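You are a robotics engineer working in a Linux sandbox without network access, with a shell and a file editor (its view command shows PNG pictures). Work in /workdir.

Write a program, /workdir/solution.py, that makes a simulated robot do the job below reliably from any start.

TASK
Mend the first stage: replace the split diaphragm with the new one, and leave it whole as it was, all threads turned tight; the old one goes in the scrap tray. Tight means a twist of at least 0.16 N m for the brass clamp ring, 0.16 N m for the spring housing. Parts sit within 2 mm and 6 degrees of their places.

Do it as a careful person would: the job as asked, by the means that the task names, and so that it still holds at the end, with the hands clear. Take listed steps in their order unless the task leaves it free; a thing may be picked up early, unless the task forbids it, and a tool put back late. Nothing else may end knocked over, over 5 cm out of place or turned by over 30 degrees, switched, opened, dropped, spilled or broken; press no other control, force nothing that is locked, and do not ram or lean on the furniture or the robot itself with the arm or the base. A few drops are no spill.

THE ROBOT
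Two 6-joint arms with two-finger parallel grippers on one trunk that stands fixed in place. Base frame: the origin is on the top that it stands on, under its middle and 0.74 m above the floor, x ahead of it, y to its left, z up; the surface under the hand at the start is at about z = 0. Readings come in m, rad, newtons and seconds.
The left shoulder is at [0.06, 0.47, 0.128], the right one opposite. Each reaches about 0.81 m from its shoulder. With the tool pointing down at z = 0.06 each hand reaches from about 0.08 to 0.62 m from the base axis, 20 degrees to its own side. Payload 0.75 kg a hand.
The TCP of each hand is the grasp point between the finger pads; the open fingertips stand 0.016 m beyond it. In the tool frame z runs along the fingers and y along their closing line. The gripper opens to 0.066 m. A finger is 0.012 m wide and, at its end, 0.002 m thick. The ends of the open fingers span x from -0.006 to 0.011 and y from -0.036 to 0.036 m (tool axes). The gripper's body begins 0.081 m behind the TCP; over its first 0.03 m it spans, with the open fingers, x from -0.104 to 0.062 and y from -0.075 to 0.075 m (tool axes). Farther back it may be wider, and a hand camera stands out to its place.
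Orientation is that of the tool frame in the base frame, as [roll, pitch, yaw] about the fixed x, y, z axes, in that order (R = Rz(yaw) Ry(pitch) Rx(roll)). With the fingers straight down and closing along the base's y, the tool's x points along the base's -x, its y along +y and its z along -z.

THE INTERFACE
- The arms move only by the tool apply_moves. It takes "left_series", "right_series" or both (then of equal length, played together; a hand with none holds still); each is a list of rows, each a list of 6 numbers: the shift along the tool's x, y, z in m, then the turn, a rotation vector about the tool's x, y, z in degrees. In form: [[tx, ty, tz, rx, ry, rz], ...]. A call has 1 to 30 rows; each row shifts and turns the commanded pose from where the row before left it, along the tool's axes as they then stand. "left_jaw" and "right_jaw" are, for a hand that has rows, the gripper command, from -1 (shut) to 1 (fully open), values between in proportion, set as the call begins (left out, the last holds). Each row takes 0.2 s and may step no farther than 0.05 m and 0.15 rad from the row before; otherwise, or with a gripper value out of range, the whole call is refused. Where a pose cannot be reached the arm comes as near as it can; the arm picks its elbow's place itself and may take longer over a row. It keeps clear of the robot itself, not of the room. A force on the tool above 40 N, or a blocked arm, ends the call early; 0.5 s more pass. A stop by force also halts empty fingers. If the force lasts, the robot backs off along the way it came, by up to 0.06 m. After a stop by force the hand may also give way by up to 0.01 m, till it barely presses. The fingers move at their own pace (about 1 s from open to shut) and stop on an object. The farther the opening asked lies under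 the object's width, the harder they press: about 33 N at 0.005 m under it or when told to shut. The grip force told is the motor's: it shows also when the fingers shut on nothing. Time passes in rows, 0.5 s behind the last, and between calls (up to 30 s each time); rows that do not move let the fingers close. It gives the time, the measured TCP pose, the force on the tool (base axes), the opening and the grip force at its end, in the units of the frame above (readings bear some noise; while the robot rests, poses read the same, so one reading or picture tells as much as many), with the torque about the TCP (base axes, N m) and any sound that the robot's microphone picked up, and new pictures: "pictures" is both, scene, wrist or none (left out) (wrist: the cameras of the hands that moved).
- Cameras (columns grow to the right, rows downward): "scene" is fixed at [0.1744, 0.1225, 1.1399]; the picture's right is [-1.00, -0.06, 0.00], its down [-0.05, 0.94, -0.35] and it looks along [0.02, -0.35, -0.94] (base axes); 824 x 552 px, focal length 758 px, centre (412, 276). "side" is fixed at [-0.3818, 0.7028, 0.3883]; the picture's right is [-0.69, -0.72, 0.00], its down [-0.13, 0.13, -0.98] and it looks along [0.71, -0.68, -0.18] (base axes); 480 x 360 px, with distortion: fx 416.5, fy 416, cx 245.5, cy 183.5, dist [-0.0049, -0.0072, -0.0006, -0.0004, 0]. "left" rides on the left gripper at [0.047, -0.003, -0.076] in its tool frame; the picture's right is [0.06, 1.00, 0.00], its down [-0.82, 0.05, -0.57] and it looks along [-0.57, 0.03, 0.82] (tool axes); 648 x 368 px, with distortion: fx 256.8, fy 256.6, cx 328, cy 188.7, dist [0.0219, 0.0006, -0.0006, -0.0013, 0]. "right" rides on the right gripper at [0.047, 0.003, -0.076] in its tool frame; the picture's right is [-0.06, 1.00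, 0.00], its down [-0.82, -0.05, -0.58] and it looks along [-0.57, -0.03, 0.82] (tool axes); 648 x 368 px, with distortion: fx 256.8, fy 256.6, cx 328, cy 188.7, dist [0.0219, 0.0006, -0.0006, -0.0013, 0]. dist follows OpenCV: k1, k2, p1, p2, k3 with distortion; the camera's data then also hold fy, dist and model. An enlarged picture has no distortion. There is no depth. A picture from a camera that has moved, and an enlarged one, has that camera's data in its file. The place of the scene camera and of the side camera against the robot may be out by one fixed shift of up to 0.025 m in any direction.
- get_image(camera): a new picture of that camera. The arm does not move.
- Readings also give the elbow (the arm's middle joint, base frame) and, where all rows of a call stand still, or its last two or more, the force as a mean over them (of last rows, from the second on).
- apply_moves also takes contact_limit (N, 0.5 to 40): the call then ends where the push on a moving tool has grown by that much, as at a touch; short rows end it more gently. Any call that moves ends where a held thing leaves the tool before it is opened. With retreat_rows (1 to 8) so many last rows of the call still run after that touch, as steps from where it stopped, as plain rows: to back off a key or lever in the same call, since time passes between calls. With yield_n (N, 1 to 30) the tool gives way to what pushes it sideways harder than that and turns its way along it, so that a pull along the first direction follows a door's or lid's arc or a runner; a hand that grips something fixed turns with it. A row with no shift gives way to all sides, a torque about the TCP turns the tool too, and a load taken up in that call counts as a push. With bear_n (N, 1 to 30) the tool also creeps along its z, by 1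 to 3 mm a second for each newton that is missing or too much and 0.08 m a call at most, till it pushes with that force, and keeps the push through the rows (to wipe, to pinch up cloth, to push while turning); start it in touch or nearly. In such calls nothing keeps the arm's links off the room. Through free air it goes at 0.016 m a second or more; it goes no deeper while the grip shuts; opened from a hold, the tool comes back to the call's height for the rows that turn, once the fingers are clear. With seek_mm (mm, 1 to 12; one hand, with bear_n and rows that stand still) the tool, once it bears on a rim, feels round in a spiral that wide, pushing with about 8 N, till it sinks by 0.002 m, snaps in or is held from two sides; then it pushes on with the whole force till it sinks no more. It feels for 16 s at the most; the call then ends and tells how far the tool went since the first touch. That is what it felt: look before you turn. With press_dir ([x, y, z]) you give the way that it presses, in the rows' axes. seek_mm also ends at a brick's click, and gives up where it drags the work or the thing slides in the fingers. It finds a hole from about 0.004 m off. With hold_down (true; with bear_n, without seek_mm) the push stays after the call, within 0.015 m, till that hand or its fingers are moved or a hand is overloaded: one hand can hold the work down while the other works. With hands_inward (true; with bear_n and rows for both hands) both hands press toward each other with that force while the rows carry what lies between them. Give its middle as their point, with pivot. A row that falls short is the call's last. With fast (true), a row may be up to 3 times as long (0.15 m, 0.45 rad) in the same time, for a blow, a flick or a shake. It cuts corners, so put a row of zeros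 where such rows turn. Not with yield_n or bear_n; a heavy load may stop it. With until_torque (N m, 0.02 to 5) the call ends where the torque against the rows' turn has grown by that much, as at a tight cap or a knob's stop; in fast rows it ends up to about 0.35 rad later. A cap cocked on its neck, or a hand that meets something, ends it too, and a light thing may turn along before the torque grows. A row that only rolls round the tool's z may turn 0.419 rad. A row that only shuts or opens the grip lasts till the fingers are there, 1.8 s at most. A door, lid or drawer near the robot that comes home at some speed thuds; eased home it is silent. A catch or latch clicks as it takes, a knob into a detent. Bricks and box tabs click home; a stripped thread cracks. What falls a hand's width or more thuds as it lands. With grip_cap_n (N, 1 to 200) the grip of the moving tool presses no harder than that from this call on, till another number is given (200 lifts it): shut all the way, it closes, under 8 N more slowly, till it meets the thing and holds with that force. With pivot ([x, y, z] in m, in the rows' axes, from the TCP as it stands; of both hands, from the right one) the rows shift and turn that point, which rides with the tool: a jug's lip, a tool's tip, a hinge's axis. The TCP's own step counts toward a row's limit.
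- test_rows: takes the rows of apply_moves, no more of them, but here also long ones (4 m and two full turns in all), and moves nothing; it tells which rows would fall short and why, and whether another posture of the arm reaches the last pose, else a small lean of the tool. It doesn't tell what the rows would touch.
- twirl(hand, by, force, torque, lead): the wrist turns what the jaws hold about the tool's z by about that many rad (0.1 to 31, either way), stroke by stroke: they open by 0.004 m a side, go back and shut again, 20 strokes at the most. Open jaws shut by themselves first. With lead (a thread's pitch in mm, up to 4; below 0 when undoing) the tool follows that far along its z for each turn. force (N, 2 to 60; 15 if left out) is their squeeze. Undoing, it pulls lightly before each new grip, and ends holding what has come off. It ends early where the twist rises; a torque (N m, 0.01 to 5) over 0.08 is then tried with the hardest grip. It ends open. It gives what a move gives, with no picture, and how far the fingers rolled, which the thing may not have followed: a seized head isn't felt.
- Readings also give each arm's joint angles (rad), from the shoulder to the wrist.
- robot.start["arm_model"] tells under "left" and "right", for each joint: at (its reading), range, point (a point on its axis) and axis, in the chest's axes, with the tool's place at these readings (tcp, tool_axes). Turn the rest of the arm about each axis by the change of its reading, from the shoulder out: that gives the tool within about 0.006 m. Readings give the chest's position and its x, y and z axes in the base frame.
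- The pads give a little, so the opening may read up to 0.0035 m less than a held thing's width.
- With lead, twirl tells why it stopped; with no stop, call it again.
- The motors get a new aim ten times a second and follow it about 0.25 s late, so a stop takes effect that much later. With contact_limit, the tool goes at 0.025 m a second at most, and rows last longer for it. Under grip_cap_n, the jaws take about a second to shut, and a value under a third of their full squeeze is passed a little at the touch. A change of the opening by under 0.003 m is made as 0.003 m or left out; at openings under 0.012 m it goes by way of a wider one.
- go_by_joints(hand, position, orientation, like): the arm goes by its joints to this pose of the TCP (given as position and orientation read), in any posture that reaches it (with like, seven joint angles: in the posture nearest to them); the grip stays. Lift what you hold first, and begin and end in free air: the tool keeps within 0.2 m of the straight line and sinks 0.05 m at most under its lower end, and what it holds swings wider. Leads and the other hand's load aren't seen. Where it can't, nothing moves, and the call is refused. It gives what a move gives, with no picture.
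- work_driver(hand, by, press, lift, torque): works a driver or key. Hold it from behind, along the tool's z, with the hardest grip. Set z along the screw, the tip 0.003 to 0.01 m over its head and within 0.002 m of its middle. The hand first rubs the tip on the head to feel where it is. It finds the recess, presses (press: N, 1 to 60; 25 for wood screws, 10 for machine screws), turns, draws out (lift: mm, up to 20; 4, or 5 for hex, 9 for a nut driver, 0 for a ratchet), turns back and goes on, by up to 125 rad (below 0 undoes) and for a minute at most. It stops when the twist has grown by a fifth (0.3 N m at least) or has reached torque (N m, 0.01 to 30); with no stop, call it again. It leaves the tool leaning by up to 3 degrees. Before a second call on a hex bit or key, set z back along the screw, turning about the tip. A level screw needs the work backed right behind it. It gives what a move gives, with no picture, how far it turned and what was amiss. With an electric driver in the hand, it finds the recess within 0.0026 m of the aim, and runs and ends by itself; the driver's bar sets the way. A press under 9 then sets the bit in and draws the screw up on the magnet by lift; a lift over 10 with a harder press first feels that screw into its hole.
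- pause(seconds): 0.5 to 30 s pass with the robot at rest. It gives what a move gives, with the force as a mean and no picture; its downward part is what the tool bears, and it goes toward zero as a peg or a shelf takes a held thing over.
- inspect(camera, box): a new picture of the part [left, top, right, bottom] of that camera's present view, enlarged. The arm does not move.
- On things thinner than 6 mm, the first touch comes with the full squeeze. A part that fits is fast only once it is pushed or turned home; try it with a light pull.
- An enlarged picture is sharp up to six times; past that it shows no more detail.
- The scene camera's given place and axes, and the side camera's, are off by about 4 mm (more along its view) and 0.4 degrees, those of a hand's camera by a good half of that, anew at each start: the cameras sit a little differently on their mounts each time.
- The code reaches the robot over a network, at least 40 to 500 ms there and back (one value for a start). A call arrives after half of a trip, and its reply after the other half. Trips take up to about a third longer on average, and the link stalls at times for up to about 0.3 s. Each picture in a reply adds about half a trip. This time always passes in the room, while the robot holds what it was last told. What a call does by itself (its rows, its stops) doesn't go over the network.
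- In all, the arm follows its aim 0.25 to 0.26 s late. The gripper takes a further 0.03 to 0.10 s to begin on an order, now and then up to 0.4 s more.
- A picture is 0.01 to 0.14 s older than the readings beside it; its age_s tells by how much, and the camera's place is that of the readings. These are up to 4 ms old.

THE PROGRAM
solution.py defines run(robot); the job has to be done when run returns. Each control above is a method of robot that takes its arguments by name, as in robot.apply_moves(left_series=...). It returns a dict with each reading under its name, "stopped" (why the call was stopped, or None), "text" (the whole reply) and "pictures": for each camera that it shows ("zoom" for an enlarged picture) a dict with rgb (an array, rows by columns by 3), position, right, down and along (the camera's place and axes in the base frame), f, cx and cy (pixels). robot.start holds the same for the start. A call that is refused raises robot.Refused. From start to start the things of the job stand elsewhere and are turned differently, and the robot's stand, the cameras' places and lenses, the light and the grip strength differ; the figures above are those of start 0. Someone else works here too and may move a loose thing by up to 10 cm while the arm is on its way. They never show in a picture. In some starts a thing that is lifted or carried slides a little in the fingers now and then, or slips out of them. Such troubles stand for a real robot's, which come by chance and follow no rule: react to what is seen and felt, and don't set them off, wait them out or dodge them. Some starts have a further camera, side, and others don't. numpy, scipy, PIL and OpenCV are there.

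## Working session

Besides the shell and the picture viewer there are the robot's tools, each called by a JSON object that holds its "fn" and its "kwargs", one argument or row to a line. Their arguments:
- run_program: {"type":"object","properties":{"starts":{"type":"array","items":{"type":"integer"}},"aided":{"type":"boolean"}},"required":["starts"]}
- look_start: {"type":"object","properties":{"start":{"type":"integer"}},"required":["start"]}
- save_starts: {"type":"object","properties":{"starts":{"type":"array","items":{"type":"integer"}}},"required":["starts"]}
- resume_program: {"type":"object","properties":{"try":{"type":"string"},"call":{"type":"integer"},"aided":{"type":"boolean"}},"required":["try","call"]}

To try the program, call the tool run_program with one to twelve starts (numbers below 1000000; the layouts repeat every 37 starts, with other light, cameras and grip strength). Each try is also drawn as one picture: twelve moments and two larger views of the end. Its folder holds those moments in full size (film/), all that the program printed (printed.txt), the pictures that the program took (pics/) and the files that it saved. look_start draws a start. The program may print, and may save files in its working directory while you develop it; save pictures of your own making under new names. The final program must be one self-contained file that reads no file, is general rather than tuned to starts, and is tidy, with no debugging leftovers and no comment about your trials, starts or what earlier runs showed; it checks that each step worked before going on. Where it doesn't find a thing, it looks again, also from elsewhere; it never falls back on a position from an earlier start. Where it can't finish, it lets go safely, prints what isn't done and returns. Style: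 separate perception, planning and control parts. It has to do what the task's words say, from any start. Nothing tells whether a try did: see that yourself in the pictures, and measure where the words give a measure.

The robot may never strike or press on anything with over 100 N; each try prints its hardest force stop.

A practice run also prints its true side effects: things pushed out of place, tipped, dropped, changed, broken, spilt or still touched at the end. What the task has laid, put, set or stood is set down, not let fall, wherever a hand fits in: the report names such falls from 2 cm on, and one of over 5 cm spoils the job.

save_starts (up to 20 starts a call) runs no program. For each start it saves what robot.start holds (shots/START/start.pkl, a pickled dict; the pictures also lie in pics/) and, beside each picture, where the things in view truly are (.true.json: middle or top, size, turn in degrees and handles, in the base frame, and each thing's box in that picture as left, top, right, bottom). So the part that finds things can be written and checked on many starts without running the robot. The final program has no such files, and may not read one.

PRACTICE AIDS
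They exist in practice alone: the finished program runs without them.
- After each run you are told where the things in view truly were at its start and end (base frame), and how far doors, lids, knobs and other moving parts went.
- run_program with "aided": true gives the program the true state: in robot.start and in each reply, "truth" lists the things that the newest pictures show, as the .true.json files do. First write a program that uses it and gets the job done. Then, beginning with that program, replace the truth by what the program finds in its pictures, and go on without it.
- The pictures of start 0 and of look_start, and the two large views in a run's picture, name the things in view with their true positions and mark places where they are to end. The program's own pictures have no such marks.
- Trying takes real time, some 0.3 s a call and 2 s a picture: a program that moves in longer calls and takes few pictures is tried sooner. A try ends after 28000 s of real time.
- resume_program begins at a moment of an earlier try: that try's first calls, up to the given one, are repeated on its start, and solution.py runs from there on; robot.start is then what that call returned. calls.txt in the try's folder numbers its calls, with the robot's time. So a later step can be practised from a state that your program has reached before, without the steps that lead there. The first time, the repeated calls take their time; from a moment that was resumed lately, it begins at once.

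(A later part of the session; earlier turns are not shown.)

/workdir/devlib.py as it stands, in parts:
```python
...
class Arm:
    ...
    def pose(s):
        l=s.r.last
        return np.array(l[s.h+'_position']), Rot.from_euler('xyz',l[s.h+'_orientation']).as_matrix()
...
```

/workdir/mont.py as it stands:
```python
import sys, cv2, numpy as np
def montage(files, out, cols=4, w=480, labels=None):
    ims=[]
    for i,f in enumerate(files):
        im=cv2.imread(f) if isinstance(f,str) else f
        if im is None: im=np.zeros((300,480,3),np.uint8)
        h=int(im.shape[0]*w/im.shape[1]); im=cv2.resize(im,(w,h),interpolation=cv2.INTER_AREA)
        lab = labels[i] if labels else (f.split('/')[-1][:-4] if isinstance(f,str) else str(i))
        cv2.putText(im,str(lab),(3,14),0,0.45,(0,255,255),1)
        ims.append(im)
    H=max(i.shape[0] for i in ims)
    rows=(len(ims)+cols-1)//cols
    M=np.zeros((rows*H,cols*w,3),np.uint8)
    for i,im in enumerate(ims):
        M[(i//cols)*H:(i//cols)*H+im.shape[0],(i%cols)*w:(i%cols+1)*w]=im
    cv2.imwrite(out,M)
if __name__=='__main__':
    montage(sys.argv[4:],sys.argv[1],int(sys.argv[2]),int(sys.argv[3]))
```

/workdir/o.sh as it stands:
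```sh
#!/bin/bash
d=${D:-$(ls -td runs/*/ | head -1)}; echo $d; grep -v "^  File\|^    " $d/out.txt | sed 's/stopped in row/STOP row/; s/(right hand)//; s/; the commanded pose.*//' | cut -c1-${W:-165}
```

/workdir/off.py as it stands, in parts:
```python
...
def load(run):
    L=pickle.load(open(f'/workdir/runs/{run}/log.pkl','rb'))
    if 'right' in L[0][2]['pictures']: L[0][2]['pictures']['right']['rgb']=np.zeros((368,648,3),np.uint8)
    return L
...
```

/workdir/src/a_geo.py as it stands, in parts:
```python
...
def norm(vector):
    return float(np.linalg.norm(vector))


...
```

{"fn": "run_program", "kwargs": {
  "starts": [2,4,6,7,8,9,10,11,12,13,14,15],
  "aided": true
}}

```text
start 2: the program ran to its end; ended at 329 s after 220 calls; force stops 0; side effects: reducer diaphragm is still touched; picture: runs/022_start2/film.png
truly, at the start (base frame, m): first stage body middle [0.275, -0.31, 0.045], turned -82.0 degrees; new diaphragm middle [0.299, -0.526, 0.023], turned -57.0 degrees; spring housing middle [0.275, -0.31, 0.108], turned -82.0 degrees; reducer scrap top [0.311, -0.133, 0.004], turned -91.0 degrees; orange towel middle [0.248, 0.31, 0.019], its own corners [[0.218, 0.262, 0.003], [0.162, 0.346, 0.003], [0.197, 0.359, 0.04], [0.371, 0.225, 0.003]], 36% lying open; first stage leaflet middle [0.505, -0.304, 0.133], turned -98.0 degrees; scrap tray middle [0.311, -0.133, 0.011], turned -91.0 degrees; new part board middle [0.296, -0.528, 0.009], turned -57.0 degrees
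truly, at the end (base frame, m): first stage body middle [0.275, -0.31, 0.045], turned -82.0 degrees; new diaphragm middle [0.276, -0.31, 0.095], turned 68.0 degrees; white thrust ring middle [0.115, -0.278, 0.004], turned -45.0 degrees; black spring pad middle [0.145, -0.19, 0.009], turned -46.0 degrees; main spring middle [0.134, -0.239, 0.014], turned -47.0 degrees; red spring guide middle [0.134, -0.239, 0.03], turned -47.0 degrees; brass clamp ring middle [0.185, -0.149, 0.009], turned -137.0 degrees; spring housing middle [0.205, -0.08, 0.036], turned -165.0 degrees; split diaphragm middle [0.307, -0.133, 0.01], turned -28.0 degrees; reducer scrap top [0.312, -0.132, 0.004], turned -91.0 degrees; scrap tray middle [0.312, -0.132, 0.011], turned -91.0 degrees; first stage leaflet middle [0.505, -0.304, 0.133], turned -98.0 degrees; new part board middle [0.296, -0.528, 0.009], turned -57.0 degrees; orange towel middle [0.248, 0.31, 0.019], its own corners [[0.218, 0.262, 0.003], [0.162, 0.346, 0.003], [0.197, 0.359, 0.04], [0.371, 0.225, 0.003]], 36% lying open

start 4: the program ran to its end; ended at 292 s after 206 calls; force stops 0; side effects: none; picture: runs/022_start4/film.png
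truly, at the start (base frame, m): first stage body middle [0.268, -0.306, 0.045], turned -88.0 degrees; new diaphragm middle [0.317, -0.534, 0.023], turned -112.0 degrees; spring housing middle [0.268, -0.306, 0.108], turned -88.0 degrees; reducer scrap top [0.315, -0.132, 0.004], turned -84.0 degrees; first stage leaflet middle [0.512, -0.342, 0.133], turned -83.0 degrees; orange towel middle [0.247, 0.31, 0.019], its own corners [[0.218, 0.262, 0.003], [0.162, 0.346, 0.003], [0.197, 0.359, 0.04], [0.371, 0.226, 0.003]], 36% lying open; new part board middle [0.313, -0.533, 0.009], turned -112.0 degrees; scrap tray middle [0.315, -0.132, 0.011], turned -84.0 degrees
truly, at the end (base frame, m): first stage body middle [0.268, -0.306, 0.045], turned -87.0 degrees; new diaphragm middle [0.317, -0.534, 0.023], turned -112.0 degrees; white thrust ring middle [0.127, -0.203, 0.004], turned -49.0 degrees; black spring pad middle [0.187, -0.142, 0.009], turned -57.0 degrees; main spring middle [0.119, -0.252, 0.014], turned -47.0 degrees; red spring guide middle [0.12, -0.252, 0.03], turned -47.0 degrees; brass clamp ring middle [0.182, -0.09, 0.009], turned -149.0 degrees; spring housing middle [0.253, -0.03, 0.036], turned -157.0 degrees; split diaphragm middle [0.308, -0.131, 0.01], turned -33.0 degrees; reducer scrap top [0.315, -0.132, 0.004], turned -84.0 degrees; scrap tray middle [0.315, -0.132, 0.011], turned -84.0 degrees; first stage leaflet middle [0.512, -0.342, 0.133], turned -83.0 degrees; orange towel middle [0.247, 0.31, 0.019], its own corners [[0.218, 0.262, 0.003], [0.162, 0.346, 0.003], [0.197, 0.359, 0.04], [0.371, 0.226, 0.003]], 36% lying open; new part board middle [0.313, -0.533, 0.009], turned -112.0 degrees

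start 6: the program ran to its end; ended at 317 s after 206 calls; force stops 0; side effects: none; picture: runs/022_start6/film.png
truly, at the start (base frame, m): first stage body middle [0.278, -0.3, 0.045], turned -110.0 degrees; new diaphragm middle [0.309, -0.493, 0.023], turned -101.0 degrees; spring housing middle [0.278, -0.3, 0.108], turned -110.0 degrees; reducer scrap top [0.303, -0.123, 0.004], turned -87.0 degrees; first stage leaflet middle [0.502, -0.268, 0.133], turned -95.0 degrees; orange towel middle [0.248, 0.31, 0.019], its own corners [[0.218, 0.262, 0.003], [0.162, 0.346, 0.003], [0.197, 0.359, 0.04], [0.371, 0.225, 0.003]], 36% lying open; new part board middle [0.305, -0.492, 0.009], turned -101.0 degrees; scrap tray middle [0.303, -0.123, 0.011], turned -87.0 degrees
truly, at the end (base frame, m): first stage body middle [0.277, -0.3, 0.045], turned -110.0 degrees; new diaphragm middle [0.309, -0.493, 0.023], turned -101.0 degrees; white thrust ring middle [0.134, -0.222, 0.004], turned -74.0 degrees; black spring pad middle [0.152, -0.17, 0.009], turned -75.0 degrees; main spring middle [0.124, -0.267, 0.014], turned -75.0 degrees; red spring guide middle [0.124, -0.267, 0.03], turned -75.0 degrees; brass clamp ring middle [0.174, -0.13, 0.009], turned -175.0 degrees; spring housing middle [0.202, -0.06, 0.036], turned 162.0 degrees; split diaphragm middle [0.295, -0.123, 0.01], turned -58.0 degrees; reducer scrap top [0.303, -0.123, 0.004], turned -87.0 degrees; scrap tray middle [0.303, -0.123, 0.011], turned -87.0 degrees; first stage leaflet middle [0.502, -0.268, 0.133], turned -95.0 degrees; orange towel middle [0.248, 0.31, 0.019], its own corners [[0.218, 0.262, 0.003], [0.162, 0.346, 0.003], [0.197, 0.359, 0.04], [0.371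, 0.225, 0.003]], 36% lying open; new part board middle [0.305, -0.492, 0.009], turned -101.0 degrees

start 7: the program ran to its end; ended at 314 s after 209 calls; force stops 0; side effects: none; picture: runs/022_start7/film.png
truly, at the start (base frame, m): first stage body middle [0.273, -0.298, 0.045], turned -99.0 degrees; new diaphragm middle [0.295, -0.514, 0.023], turned -59.0 degrees; spring housing middle [0.273, -0.298, 0.108], turned -99.0 degrees; reducer scrap top [0.31, -0.14, 0.004], turned -90.0 degrees; first stage leaflet middle [0.483, -0.297, 0.133], turned -95.0 degrees; scrap tray middle [0.31, -0.14, 0.011], turned -90.0 degrees; orange towel middle [0.248, 0.31, 0.019], its own corners [[0.218, 0.262, 0.003], [0.162, 0.346, 0.003], [0.197, 0.359, 0.04], [0.371, 0.225, 0.003]], 36% lying open; new part board middle [0.292, -0.516, 0.009], turned -59.0 degrees
truly, at the end (base frame, m): first stage body middle [0.273, -0.298, 0.045], turned -99.0 degrees; white thrust ring middle [0.144, -0.192, 0.004], turned -65.0 degrees; black spring pad middle [0.163, -0.155, 0.009], turned -67.0 degrees; main spring middle [0.123, -0.253, 0.014], turned -65.0 degrees; red spring guide middle [0.123, -0.253, 0.03], turned -65.0 degrees; brass clamp ring middle [0.184, -0.114, 0.009], turned -156.0 degrees; spring housing middle [0.223, -0.052, 0.036], turned 168.0 degrees; split diaphragm middle [0.301, -0.14, 0.01], turned -48.0 degrees; reducer scrap top [0.31, -0.14, 0.004], turned -90.0 degrees; scrap tray middle [0.31, -0.14, 0.011], turned -90.0 degrees; first stage leaflet middle [0.483, -0.297, 0.133], turned -95.0 degrees; orange towel middle [0.248, 0.31, 0.019], its own corners [[0.218, 0.262, 0.003], [0.162, 0.346, 0.003],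 [0.197, 0.359, 0.04], [0.371, 0.225, 0.003]], 36% lying open; new part board middle [0.292, -0.516, 0.009], turned -59.0 degrees

start 8: the program ran to its end; ended at 653 s after 451 calls; force stops 0; side effects: none; picture: runs/022_start8/film.png
truly, at the start (base frame, m): first stage body middle [0.273, -0.301, 0.045], turned -79.0 degrees; new diaphragm middle [0.278, -0.485, 0.023], turned -119.0 degrees; spring housing middle [0.273, -0.301, 0.108], turned -79.0 degrees; reducer scrap top [0.308, -0.132, 0.004], turned -97.0 degrees; first stage leaflet middle [0.495, -0.293, 0.133], turned -85.0 degrees; new part board middle [0.275, -0.483, 0.009], turned -119.0 degrees; orange towel middle [0.247, 0.31, 0.019], its own corners [[0.218, 0.262, 0.003], [0.162, 0.346, 0.003], [0.197, 0.359, 0.04], [0.371, 0.226, 0.003]], 36% lying open; scrap tray middle [0.308, -0.132, 0.011], turned -97.0 degrees
truly, at the end (base frame, m): first stage body middle [0.272, -0.303, 0.045], turned -80.0 degrees; new diaphragm middle [0.272, -0.303, 0.091], turned 7.0 degrees; spring housing middle [0.272, -0.303, 0.108], turned 107.0 degrees; split diaphragm middle [0.302, -0.135, 0.01], turned -26.0 degrees; reducer scrap top [0.308, -0.132, 0.004], turned -97.0 degrees; first stage leaflet middle [0.495, -0.293, 0.133], turned -85.0 degrees; scrap tray middle [0.308, -0.132, 0.011], turned -97.0 degrees; new part board middle [0.274, -0.483, 0.009], turned -120.0 degrees; orange towel middle [0.247, 0.31, 0.019], its own corners [[0.218, 0.262, 0.003], [0.162, 0.346, 0.003], [0.197, 0.359, 0.04], [0.371, 0.226, 0.003]], 36% lying open

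start 9: the program ran to its end; ended at 605 s after 444 calls; force stops 0; side effects: none; picture: runs/022_start9/film.png
truly, at the start (base frame, m): first stage body middle [0.283, -0.315, 0.045], turned -127.0 degrees; new diaphragm middle [0.312, -0.487, 0.023], turned -98.0 degrees; spring housing middle [0.283, -0.315, 0.108], turned -127.0 degrees; reducer scrap top [0.332, -0.103, 0.004], turned -80.0 degrees; first stage leaflet middle [0.503, -0.316, 0.133], turned -91.0 degrees; new part board middle [0.308, -0.487, 0.009], turned -98.0 degrees; orange towel middle [0.248, 0.31, 0.019], its own corners [[0.218, 0.262, 0.003], [0.162, 0.346, 0.003], [0.197, 0.359, 0.04], [0.371, 0.225, 0.003]], 36% lying open; scrap tray middle [0.332, -0.103, 0.011], turned -80.0 degrees
truly, at the end (base frame, m): first stage body middle [0.28, -0.33, 0.045], turned -145.0 degrees; new diaphragm middle [0.281, -0.33, 0.091], turned 7.0 degrees; spring housing middle [0.28, -0.33, 0.108], turned 104.0 degrees; split diaphragm middle [0.325, -0.107, 0.01], turned -69.0 degrees; reducer scrap top [0.333, -0.103, 0.004], turned -81.0 degrees; new part board middle [0.308, -0.487, 0.009], turned -98.0 degrees; first stage leaflet middle [0.503, -0.316, 0.133], turned -91.0 degrees; scrap tray middle [0.333, -0.103, 0.011], turned -81.0 degrees; orange towel middle [0.248, 0.31, 0.019], its own corners [[0.218, 0.262, 0.003], [0.162, 0.346, 0.003], [0.197, 0.359, 0.04], [0.371, 0.225, 0.003]], 36% lying open

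start 10: the program ran to its end; ended at 298 s after 198 calls; force stops 0; side effects: none; picture: runs/022_start10/film.png
truly, at the start (base frame, m): first stage body middle [0.279, -0.309, 0.045], turned -96.0 degrees; new diaphragm middle [0.285, -0.506, 0.023], turned -102.0 degrees; spring housing middle [0.279, -0.309, 0.108], turned -96.0 degrees; reducer scrap top [0.306, -0.134, 0.004], turned -91.0 degrees; new part board middle [0.281, -0.505, 0.009], turned -102.0 degrees; orange towel middle [0.247, 0.31, 0.019], its own corners [[0.218, 0.262, 0.003], [0.162, 0.346, 0.003], [0.197, 0.359, 0.04], [0.371, 0.226, 0.003]], 36% lying open; first stage leaflet middle [0.472, -0.287, 0.133], turned -91.0 degrees
truly, at the end (base frame, m): first stage body middle [0.279, -0.309, 0.045], turned -96.0 degrees; new diaphragm middle [0.285, -0.506, 0.023], turned -102.0 degrees; white thrust ring middle [0.147, -0.209, 0.004], turned -61.0 degrees; black spring pad middle [0.167, -0.168, 0.009], turned -62.0 degrees; main spring middle [0.128, -0.267, 0.014], turned -60.0 degrees; red spring guide middle [0.128, -0.267, 0.03], turned -60.0 degrees; brass clamp ring middle [0.177, -0.118, 0.009], turned -153.0 degrees; spring housing middle [0.216, -0.058, 0.036], turned 176.0 degrees; split diaphragm middle [0.302, -0.134, 0.01], turned -43.0 degrees; reducer scrap top [0.306, -0.134, 0.004], turned -91.0 degrees; scrap tray middle [0.306, -0.134, 0.011], turned -91.0 degrees; first stage leaflet middle [0.472, -0.287, 0.133], turned -91.0 degrees; orange towel middle [0.247, 0.31, 0.019], its own corners [[0.218, 0.262, 0.003], [0.162, 0.346, 0.003], [0.197, 0.359, 0.04], [0.371, 0.226, 0.003]], 36% lying open; new part board middle [0.281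, -0.505, 0.009], turned -102.0 degrees

start 11: the program ran to its end; ended at 340 s after 203 calls; force stops 0; side effects: none; picture: runs/022_start11/film.png
truly, at the start (base frame, m): first stage body middle [0.265, -0.334, 0.045], turned -99.0 degrees; new diaphragm middle [0.295, -0.504, 0.023], turned -87.0 degrees; spring housing middle [0.265, -0.334, 0.108], turned -99.0 degrees; reducer scrap top [0.304, -0.104, 0.004], turned -90.0 degrees; first stage leaflet middle [0.479, -0.359, 0.133], turned -88.0 degrees; orange towel middle [0.247, 0.31, 0.019], its own corners [[0.218, 0.262, 0.003], [0.162, 0.346, 0.003], [0.197, 0.359, 0.04], [0.371, 0.226, 0.003]], 36% lying open; new part board middle [0.291, -0.504, 0.009], turned -87.0 degrees
truly, at the end (base frame, m): first stage body middle [0.265, -0.334, 0.045], turned -99.0 degrees; new diaphragm middle [0.295, -0.504, 0.023], turned -87.0 degrees; white thrust ring middle [0.126, -0.225, 0.004], turned -57.0 degrees; black spring pad middle [0.158, -0.186, 0.009], turned -63.0 degrees; main spring middle [0.12, -0.276, 0.014], turned -58.0 degrees; red spring guide middle [0.12, -0.276, 0.03], turned -58.0 degrees; brass clamp ring middle [0.197, -0.153, 0.009], turned -158.0 degrees; spring housing middle [0.185, -0.074, 0.036], turned 178.0 degrees; split diaphragm middle [0.295, -0.104, 0.01], turned -40.0 degrees; reducer scrap top [0.304, -0.104, 0.004], turned -90.0 degrees; scrap tray middle [0.304, -0.104, 0.011], turned -90.0 degrees; first stage leaflet middle [0.479, -0.359, 0.133], turned -88.0 degrees; orange towel middle [0.247, 0.31, 0.019], its own corners [[0.218, 0.262, 0.003], [0.162, 0.346, 0.003], [0.197, 0.359, 0.04], [0.371, 0.226, 0.003]], 36%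 lying open; new part board middle [0.291, -0.504, 0.009], turned -87.0 degrees

start 12: the program ran to its end; ended at 352 s after 201 calls; force stops 0; side effects: none; picture: runs/022_start12/film.png
truly, at the start (base frame, m): first stage body middle [0.271, -0.309, 0.045], turned -69.0 degrees; new diaphragm middle [0.304, -0.534, 0.023], turned -108.0 degrees; spring housing middle [0.271, -0.309, 0.108], turned -69.0 degrees; reducer scrap top [0.306, -0.128, 0.004], turned -91.0 degrees; orange towel middle [0.247, 0.31, 0.019], its own corners [[0.218, 0.262, 0.003], [0.162, 0.346, 0.003], [0.197, 0.359, 0.04], [0.371, 0.226, 0.003]], 36% lying open; first stage leaflet middle [0.48, -0.306, 0.133], turned -89.0 degrees; new part board middle [0.3, -0.532, 0.009], turned -108.0 degrees; scrap tray middle [0.306, -0.128, 0.011], turned -91.0 degrees
truly, at the end (base frame, m): first stage body middle [0.269, -0.308, 0.045], turned -68.0 degrees; new diaphragm middle [0.304, -0.534, 0.023], turned -108.0 degrees; white thrust ring middle [0.13, -0.204, 0.004], turned -28.0 degrees; black spring pad middle [0.17, -0.154, 0.009], turned -36.0 degrees; main spring middle [0.122, -0.254, 0.014], turned -30.0 degrees; red spring guide middle [0.122, -0.254, 0.03], turned -30.0 degrees; brass clamp ring middle [0.179, -0.105, 0.009], turned -131.0 degrees; spring housing middle [0.218, -0.044, 0.036], turned -164.0 degrees; split diaphragm middle [0.299, -0.126, 0.01], turned -15.0 degrees; reducer scrap top [0.307, -0.128, 0.004], turned -91.0 degrees; scrap tray middle [0.307, -0.128, 0.011], turned -91.0 degrees; first stage leaflet middle [0.48, -0.306, 0.133], turned -89.0 degrees; orange towel middle [0.247, 0.31, 0.019], its own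 corners [[0.218, 0.262, 0.003], [0.162, 0.346, 0.003], [0.197, 0.359, 0.04], [0.371, 0.226, 0.003]], 36% lying open; new part board middle [0.3, -0.532, 0.009], turned -108.0 degrees

start 13: the program ran to its end; ended at 574 s after 410 calls; force stops 0; side effects: none; picture: runs/022_start13/film.png
truly, at the start (base frame, m): first stage body middle [0.269, -0.35, 0.045], turned -92.0 degrees; new diaphragm middle [0.268, -0.508, 0.023], turned -81.0 degrees; spring housing middle [0.269, -0.35, 0.108], turned -92.0 degrees; reducer scrap top [0.307, -0.1, 0.004], turned -86.0 degrees; first stage leaflet middle [0.479, -0.38, 0.133], turned -93.0 degrees; new part board middle [0.264, -0.508, 0.009], turned -81.0 degrees; orange towel middle [0.247, 0.31, 0.019], its own corners [[0.218, 0.262, 0.003], [0.162, 0.346, 0.003], [0.197, 0.359, 0.04], [0.371, 0.226, 0.003]], 36% lying open; scrap tray middle [0.307, -0.1, 0.011], turned -86.0 degrees
truly, at the end (base frame, m): first stage body middle [0.263, -0.349, 0.045], turned -90.0 degrees; main spring middle [0.265, -0.348, 0.116], turned -90.0 degrees; red spring guide middle [0.265, -0.347, 0.131], turned -90.0 degrees; brass clamp ring middle [0.263, -0.349, 0.091], turned 2.0 degrees; spring housing middle [0.143, 0.084, 0.023], turned 171.0 degrees; split diaphragm middle [0.298, -0.101, 0.01], turned -28.0 degrees; reducer scrap top [0.309, -0.099, 0.004], turned -85.0 degrees; scrap tray middle [0.309, -0.099, 0.011], turned -85.0 degrees; orange towel middle [0.247, 0.31, 0.019], its own corners [[0.218, 0.262, 0.003], [0.162, 0.346, 0.003], [0.197, 0.359, 0.04], [0.371, 0.226, 0.003]], 36% lying open; first stage leaflet middle [0.479, -0.38, 0.133], turned -93.0 degrees

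start 14: the program ran to its end; ended at 826 s after 456 calls; force stops 0; side effects: none; picture: runs/022_start14/film.png
truly, at the start (base frame, m): first stage body middle [0.284, -0.302, 0.045], turned -73.0 degrees; new diaphragm middle [0.261, -0.534, 0.023], turned -73.0 degrees; spring housing middle [0.284, -0.302, 0.108], turned -73.0 degrees; reducer scrap top [0.32, -0.143, 0.004], turned -86.0 degrees; orange towel middle [0.248, 0.31, 0.019], its own corners [[0.218, 0.262, 0.003], [0.162, 0.346, 0.003], [0.197, 0.359, 0.04], [0.371, 0.225, 0.003]], 36% lying open; first stage leaflet middle [0.503, -0.332, 0.133], turned -90.0 degrees; scrap tray middle [0.32, -0.143, 0.011], turned -86.0 degrees; new part board middle [0.257, -0.535, 0.009], turned -73.0 degrees
truly, at the end (base frame, m): first stage body middle [0.279, -0.303, 0.045], turned -71.0 degrees; new diaphragm middle [0.279, -0.302, 0.091], turned 57.0 degrees; spring housing middle [0.279, -0.303, 0.108], turned 167.0 degrees; split diaphragm middle [0.309, -0.141, 0.01], turned -19.0 degrees; reducer scrap top [0.321, -0.142, 0.004], turned -86.0 degrees; first stage leaflet middle [0.503, -0.332, 0.133], turned -90.0 degrees; scrap tray middle [0.321, -0.142, 0.011], turned -86.0 degrees; new part board middle [0.257, -0.535, 0.009], turned -73.0 degrees; orange towel middle [0.248, 0.31, 0.019], its own corners [[0.218, 0.262, 0.003], [0.162, 0.346, 0.003], [0.197, 0.359, 0.04], [0.371, 0.225, 0.003]], 36% lying open

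start 15: the program ran to its end; ended at 511 s after 346 calls; force stops 0; side effects: reducer pad is still touched; picture: runs/022_start15/film.png
truly, at the start (base frame, m): first stage body middle [0.289, -0.328, 0.045], turned -80.0 degrees; new diaphragm middle [0.249, -0.497, 0.023], turned -67.0 degrees; spring housing middle [0.289, -0.328, 0.108], turned -80.0 degrees; reducer scrap top [0.35, -0.103, 0.004], turned -92.0 degrees; first stage leaflet middle [0.499, -0.407, 0.133], turned -83.0 degrees; new part board middle [0.245, -0.498, 0.009], turned -67.0 degrees; orange towel middle [0.247, 0.31, 0.019], its own corners [[0.218, 0.262, 0.003], [0.162, 0.346, 0.003], [0.197, 0.359, 0.04], [0.371, 0.226, 0.003]], 36% lying open; scrap tray middle [0.35, -0.103, 0.011], turned -92.0 degrees
truly, at the end (base frame, m): first stage body middle [0.284, -0.328, 0.045], turned -77.0 degrees; new diaphragm middle [0.285, -0.327, 0.091], turned 56.0 degrees; white thrust ring middle [0.285, -0.327, 0.092], turned -77.0 degrees; black spring pad middle [0.286, -0.327, 0.105], turned -80.0 degrees; main spring middle [0.14, -0.282, 0.014], turned -46.0 degrees; red spring guide middle [0.14, -0.282, 0.03], turned -46.0 degrees; brass clamp ring middle [0.284, -0.328, 0.091], turned -170.0 degrees; spring housing middle [0.23, -0.092, 0.036], turned -167.0 degrees; split diaphragm middle [0.344, -0.103, 0.01], turned -20.0 degrees; reducer scrap top [0.351, -0.103, 0.004], turned -92.0 degrees; new part board middle [0.245, -0.498, 0.009], turned -67.0 degrees; first stage leaflet middle [0.499, -0.407, 0.133], turned -83.0 degrees; scrap tray middle [0.351, -0.103, 0.011], turned -92.0 degrees; orange towel middle [0.247, 0.31, 0.019],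 its own corners [[0.218, 0.262, 0.003], [0.162, 0.346, 0.003], [0.197, 0.359, 0.04], [0.371, 0.226, 0.003]], 36% lying open
```

```bash
cd /workdir; cat > fails.sh <<'E'
#!/bin/bash
# fails.sh RUN N : last N lines before the traceback of each failed start
for d in runs/$1_start*; do if grep -q Traceback $d/out.txt; then echo "--- $d"; grep -v "^  File\|^    \|^\[{" $d/out.txt | sed 's/stopped in row/STOP row/; s/(right hand)//; s/; the commanded pose.*//' | grep -B${2:-3} -A1 Traceback | grep -v Traceback | cut -c1-${W:-170}; fi; done
E
chmod +x fails.sh; ./fails.sh 022 2
```

```text
--- runs/022_start10
  #197 fit take_off.set_down.sight split diaphr d=[ 0.3  0.2 -0.2] at [ 306.6 -136.7    5.3] tilt=[ 0.3 -0. ] share=0.91 | split [302, -134, 4] y-43 t0 ; first [279, -309
== mark 197 stage stage 7
TypeError: unsupported operand type(s) for +: 'NoneType' and 'float'
--- runs/022_start11
  #202 fit take_off.set_down.sight split diaphr d=[0.3 0.1 0.4] at [ 300.8 -110.6    4.5] tilt=[ 0.1 -0.1] share=0.89 | split [295, -104, 4] y-40 t0 ; first [265, -334, 0
== mark 202 stage stage 7
TypeError: unsupported operand type(s) for +: 'NoneType' and 'float'
--- runs/022_start12
  #200 fit take_off.set_down.sight split diaphr d=[0.3 0.3 0.1] at [ 300.9 -133.2    4.8] tilt=[ 0. -0.] share=0.90 | split [299, -126, 4] y-15 t0 ; first [269, -308, 0] 
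== mark 200 stage stage 7
TypeError: unsupported operand type(s) for +: 'NoneType' and 'float'
--- runs/022_start13
#408 insert.go_over.travel t=572 p=[ 156.  -104.4  162. ] tilt=[ 0.6 -0.3] j6=0.11 F=[0, 0, 0] Tz=-0.04 w=0.0 heard: thud | STOP row 1 : the held thing left the tool
#409 insert.go_over.travel t=573 p=[ 156.  -104.4  162. ] tilt=[ 0.6 -0.3] j6=0.11 F=[1, -1, 1] Tz=-0.02 w=0.0 
<run_path>.Dropped: it slipped out of the fingers
--- runs/022_start15
#344 insert.press.step t=510 p=[ 287.7 -325.5   97.3] tilt=[ 1.1 -0.6] j6=-0.05 F=[-4, -2, 1] Tz=-0.02 w=8.8 
#345 insert.press.step t=511 p=[ 288.4 -325.    96.3] tilt=[ 1.2 -0.8] j6=-0.05 F=[5, 2, 12] Tz=0.04 w=8.8 
<run_path>.Trouble: it does not go down to its seat
--- runs/022_start2
#218 insert.press.step t=327 p=[ 282.6 -312.7   89.4] tilt=[-0.3 -0.3] j6=0.10 F=[-5, -4, 0] Tz=0.01 w=7.3 
#219 insert.press.step t=328 p=[ 282.6 -312.1   88.4] tilt=[-0.1 -0.5] j6=0.10 F=[4, 3, 10] Tz=0.04 w=7.3 
<run_path>.Trouble: it does not go down to its seat
--- runs/022_start4
  #205 fit take_off.set_down.sight split diaphr d=[0.7 0.9 0.2] at [ 313.3 -142.5    4. ] tilt=[ 0.2 -0.1] share=0.90 | split [308, -131, 4] y-33 t0 ; first [268, -306, 0
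== mark 205 stage stage 7
TypeError: unsupported operand type(s) for +: 'NoneType' and 'float'
--- runs/022_start6
  #205 fit take_off.set_down.sight split diaphr d=[-0.1  0.3 -0. ] at [ 294.  -123.1    3.6] tilt=[ 0.  -0.1] share=0.86 | split [295, -123, 4] y-58 t0 ; first [277, -300
== mark 205 stage stage 7
TypeError: unsupported operand type(s) for +: 'NoneType' and 'float'
--- runs/022_start7
  #208 fit take_off.set_down.sight split diaphr d=[ 0.1  0.3 -0.3] at [ 309.1 -136.2    3.5] tilt=[0.1 0.1] share=0.89 | split [301, -140, 4] y-48 t0 ; first [273, -298, 
== mark 208 stage stage 7
TypeError: unsupported operand type(s) for +: 'NoneType' and 'float'
```

```bash
cd /workdir && cat > ev.py <<'E'
from off import *
# slides and drops of held parts, by the truth
NAMES=['split diaphragm','new diaphragm','white thrust ring','brass clamp ring','black spring pad','main spring','red spring guide','spring housing']
for d in sorted(sum([glob.glob(f'runs/{a}*') for a in sys.argv[1:]],[])):
    out=[]
    for f in pickle.load(open(d+'/fits.pkl','rb')):
        if 'in_hand' in f['by']:
            dz=(f['place']-f['guess'])*1e3-[0,0,1.5]; t=np.degrees(f['tilt']-f['k']['tilt'])
            if norm(dz)>1.6 or norm(t)>2 or f['share']<0.55: out.append(f"#{f['n']} {f['part'][:10]} {dz.round(1)} t{t.round(1)} s{f['share']:.2f}")
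    out+=[l.split(' ')[0]+' DROP' for l in open(d+'/out.txt') if 'left the tool' in l]
    print(d[5:],'; '.join(out))
E
python3 ev.py 022; D=runs/022_start13 ./o.sh | tail -12 | cut -c1-400; grep '^\[{' runs/022_start13/out.txt | cut -c1-900; python3 mont.py pics/m.png 3 600 runs/022_start4/c002_right.png runs/022_start7/c002_right.png runs/022_start10/c002_right.png runs/022_start13/c410_right.png runs/022_start2/c220_right.png runs/022_start15/c346_right.png
```

```text
022_start10 
022_start11 
022_start12 #170 thrust rin [ 0.5 -0.5  0.1] t[ 0.7 -1.9] s0.74
022_start13 #408 DROP
022_start14 
022_start15 
022_start2 
022_start4 #84 spring wit [ 0.3 -0.4 -2.5] t[-0.7  0.2] s0.82
022_start6 
022_start7 
022_start8 #387 spring hou [1.5 0.8 0. ] t[ 0.3 -0.9] s0.83
022_start9 
#402 grip.approach.step t=564 tips=[161.3 -98.4  12.4] tilt=[-0.1  0.3] j6=0.04 F=[0, 4, 4] Tz=0.01 w=61.6 
#403 grip.approach.step t=565 tips=[161.1 -98.7  12.1] tilt=[-0.1  0.3] j6=0.04 F=[0, 0, 3] Tz=0.04 w=61.6 
#404 grip.approach.step t=566 tips=[160.3 -98.6  12.2] tilt=[-0.2  0.4] j6=0.04 F=[-1, -3, 2] Tz=0.07 w=61.6 
#405 pick.grip.relax t=568 tips=[160.1 -99.   12.2] tilt=[-0.3  0.4] j6=0.04 F=[-1, -3, 0] Tz=-0.08 w=47.6 
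#406 put_on.pick.lift t=570 p=[ 159.3 -101.     7.5] tilt=[-1.2  0.7] j6=0.04 F=[1, 1, -8] Tz=0.06 w=47.6 
#407 insert.go_over.travel t=571 p=[ 156.1 -104.3  157.9] tilt=[ 0.1 -0.1] j6=0.05 F=[0, 0, -7] Tz=-0.03 w=49.0 
#408 insert.go_over.travel t=572 p=[ 156.  -104.4  162. ] tilt=[ 0.6 -0.3] j6=0.11 F=[0, 0, 0] Tz=-0.04 w=0.0 heard: thud | STOP row 1 : the held thing left the tool
#409 insert.go_over.travel t=573 p=[ 156.  -104.4  162. ] tilt=[ 0.6 -0.3] j6=0.11 F=[1, -1, 1] Tz=-0.02 w=0.0 
Traceback (most recent call last):
<run_path>.Dropped: it slipped out of the fingers
== mark 409 failed stage 12
[{'name': 'new diaphragm', 'centre': [0.264, -0.349, 0.091], 'size': [0.026, 0.026, 0.013], 'yaw': 37.0, 'tilt': 0, 'foot_top_z': [0.085, 0.098]}, {'name': 'spring h
[{'name': 'new diaphragm', 'centre': [0.264, -0.349, 0.091], 'size': [0.026, 0.026, 0.013], 'yaw': 37.0, 'tilt': 0, 'foot_top_z': [0.085, 0.098]}, {'name': 'spring housing', 'centre': [0.143, 0.084, 0.023], 'size': [0.048, 0.048, 0.071], 'yaw': 171.0, 'tilt': 105, 'foot_top_z': [-0.015, 0.062]}, {'name': 'split diaphragm', 'centre': [0.298, -0.101, 0.01], 'size': [0.026, 0.026, 0.013], 'yaw': -28.0, 'tilt': 0, 'foot_top_z': [0.004, 0.017]}]
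```

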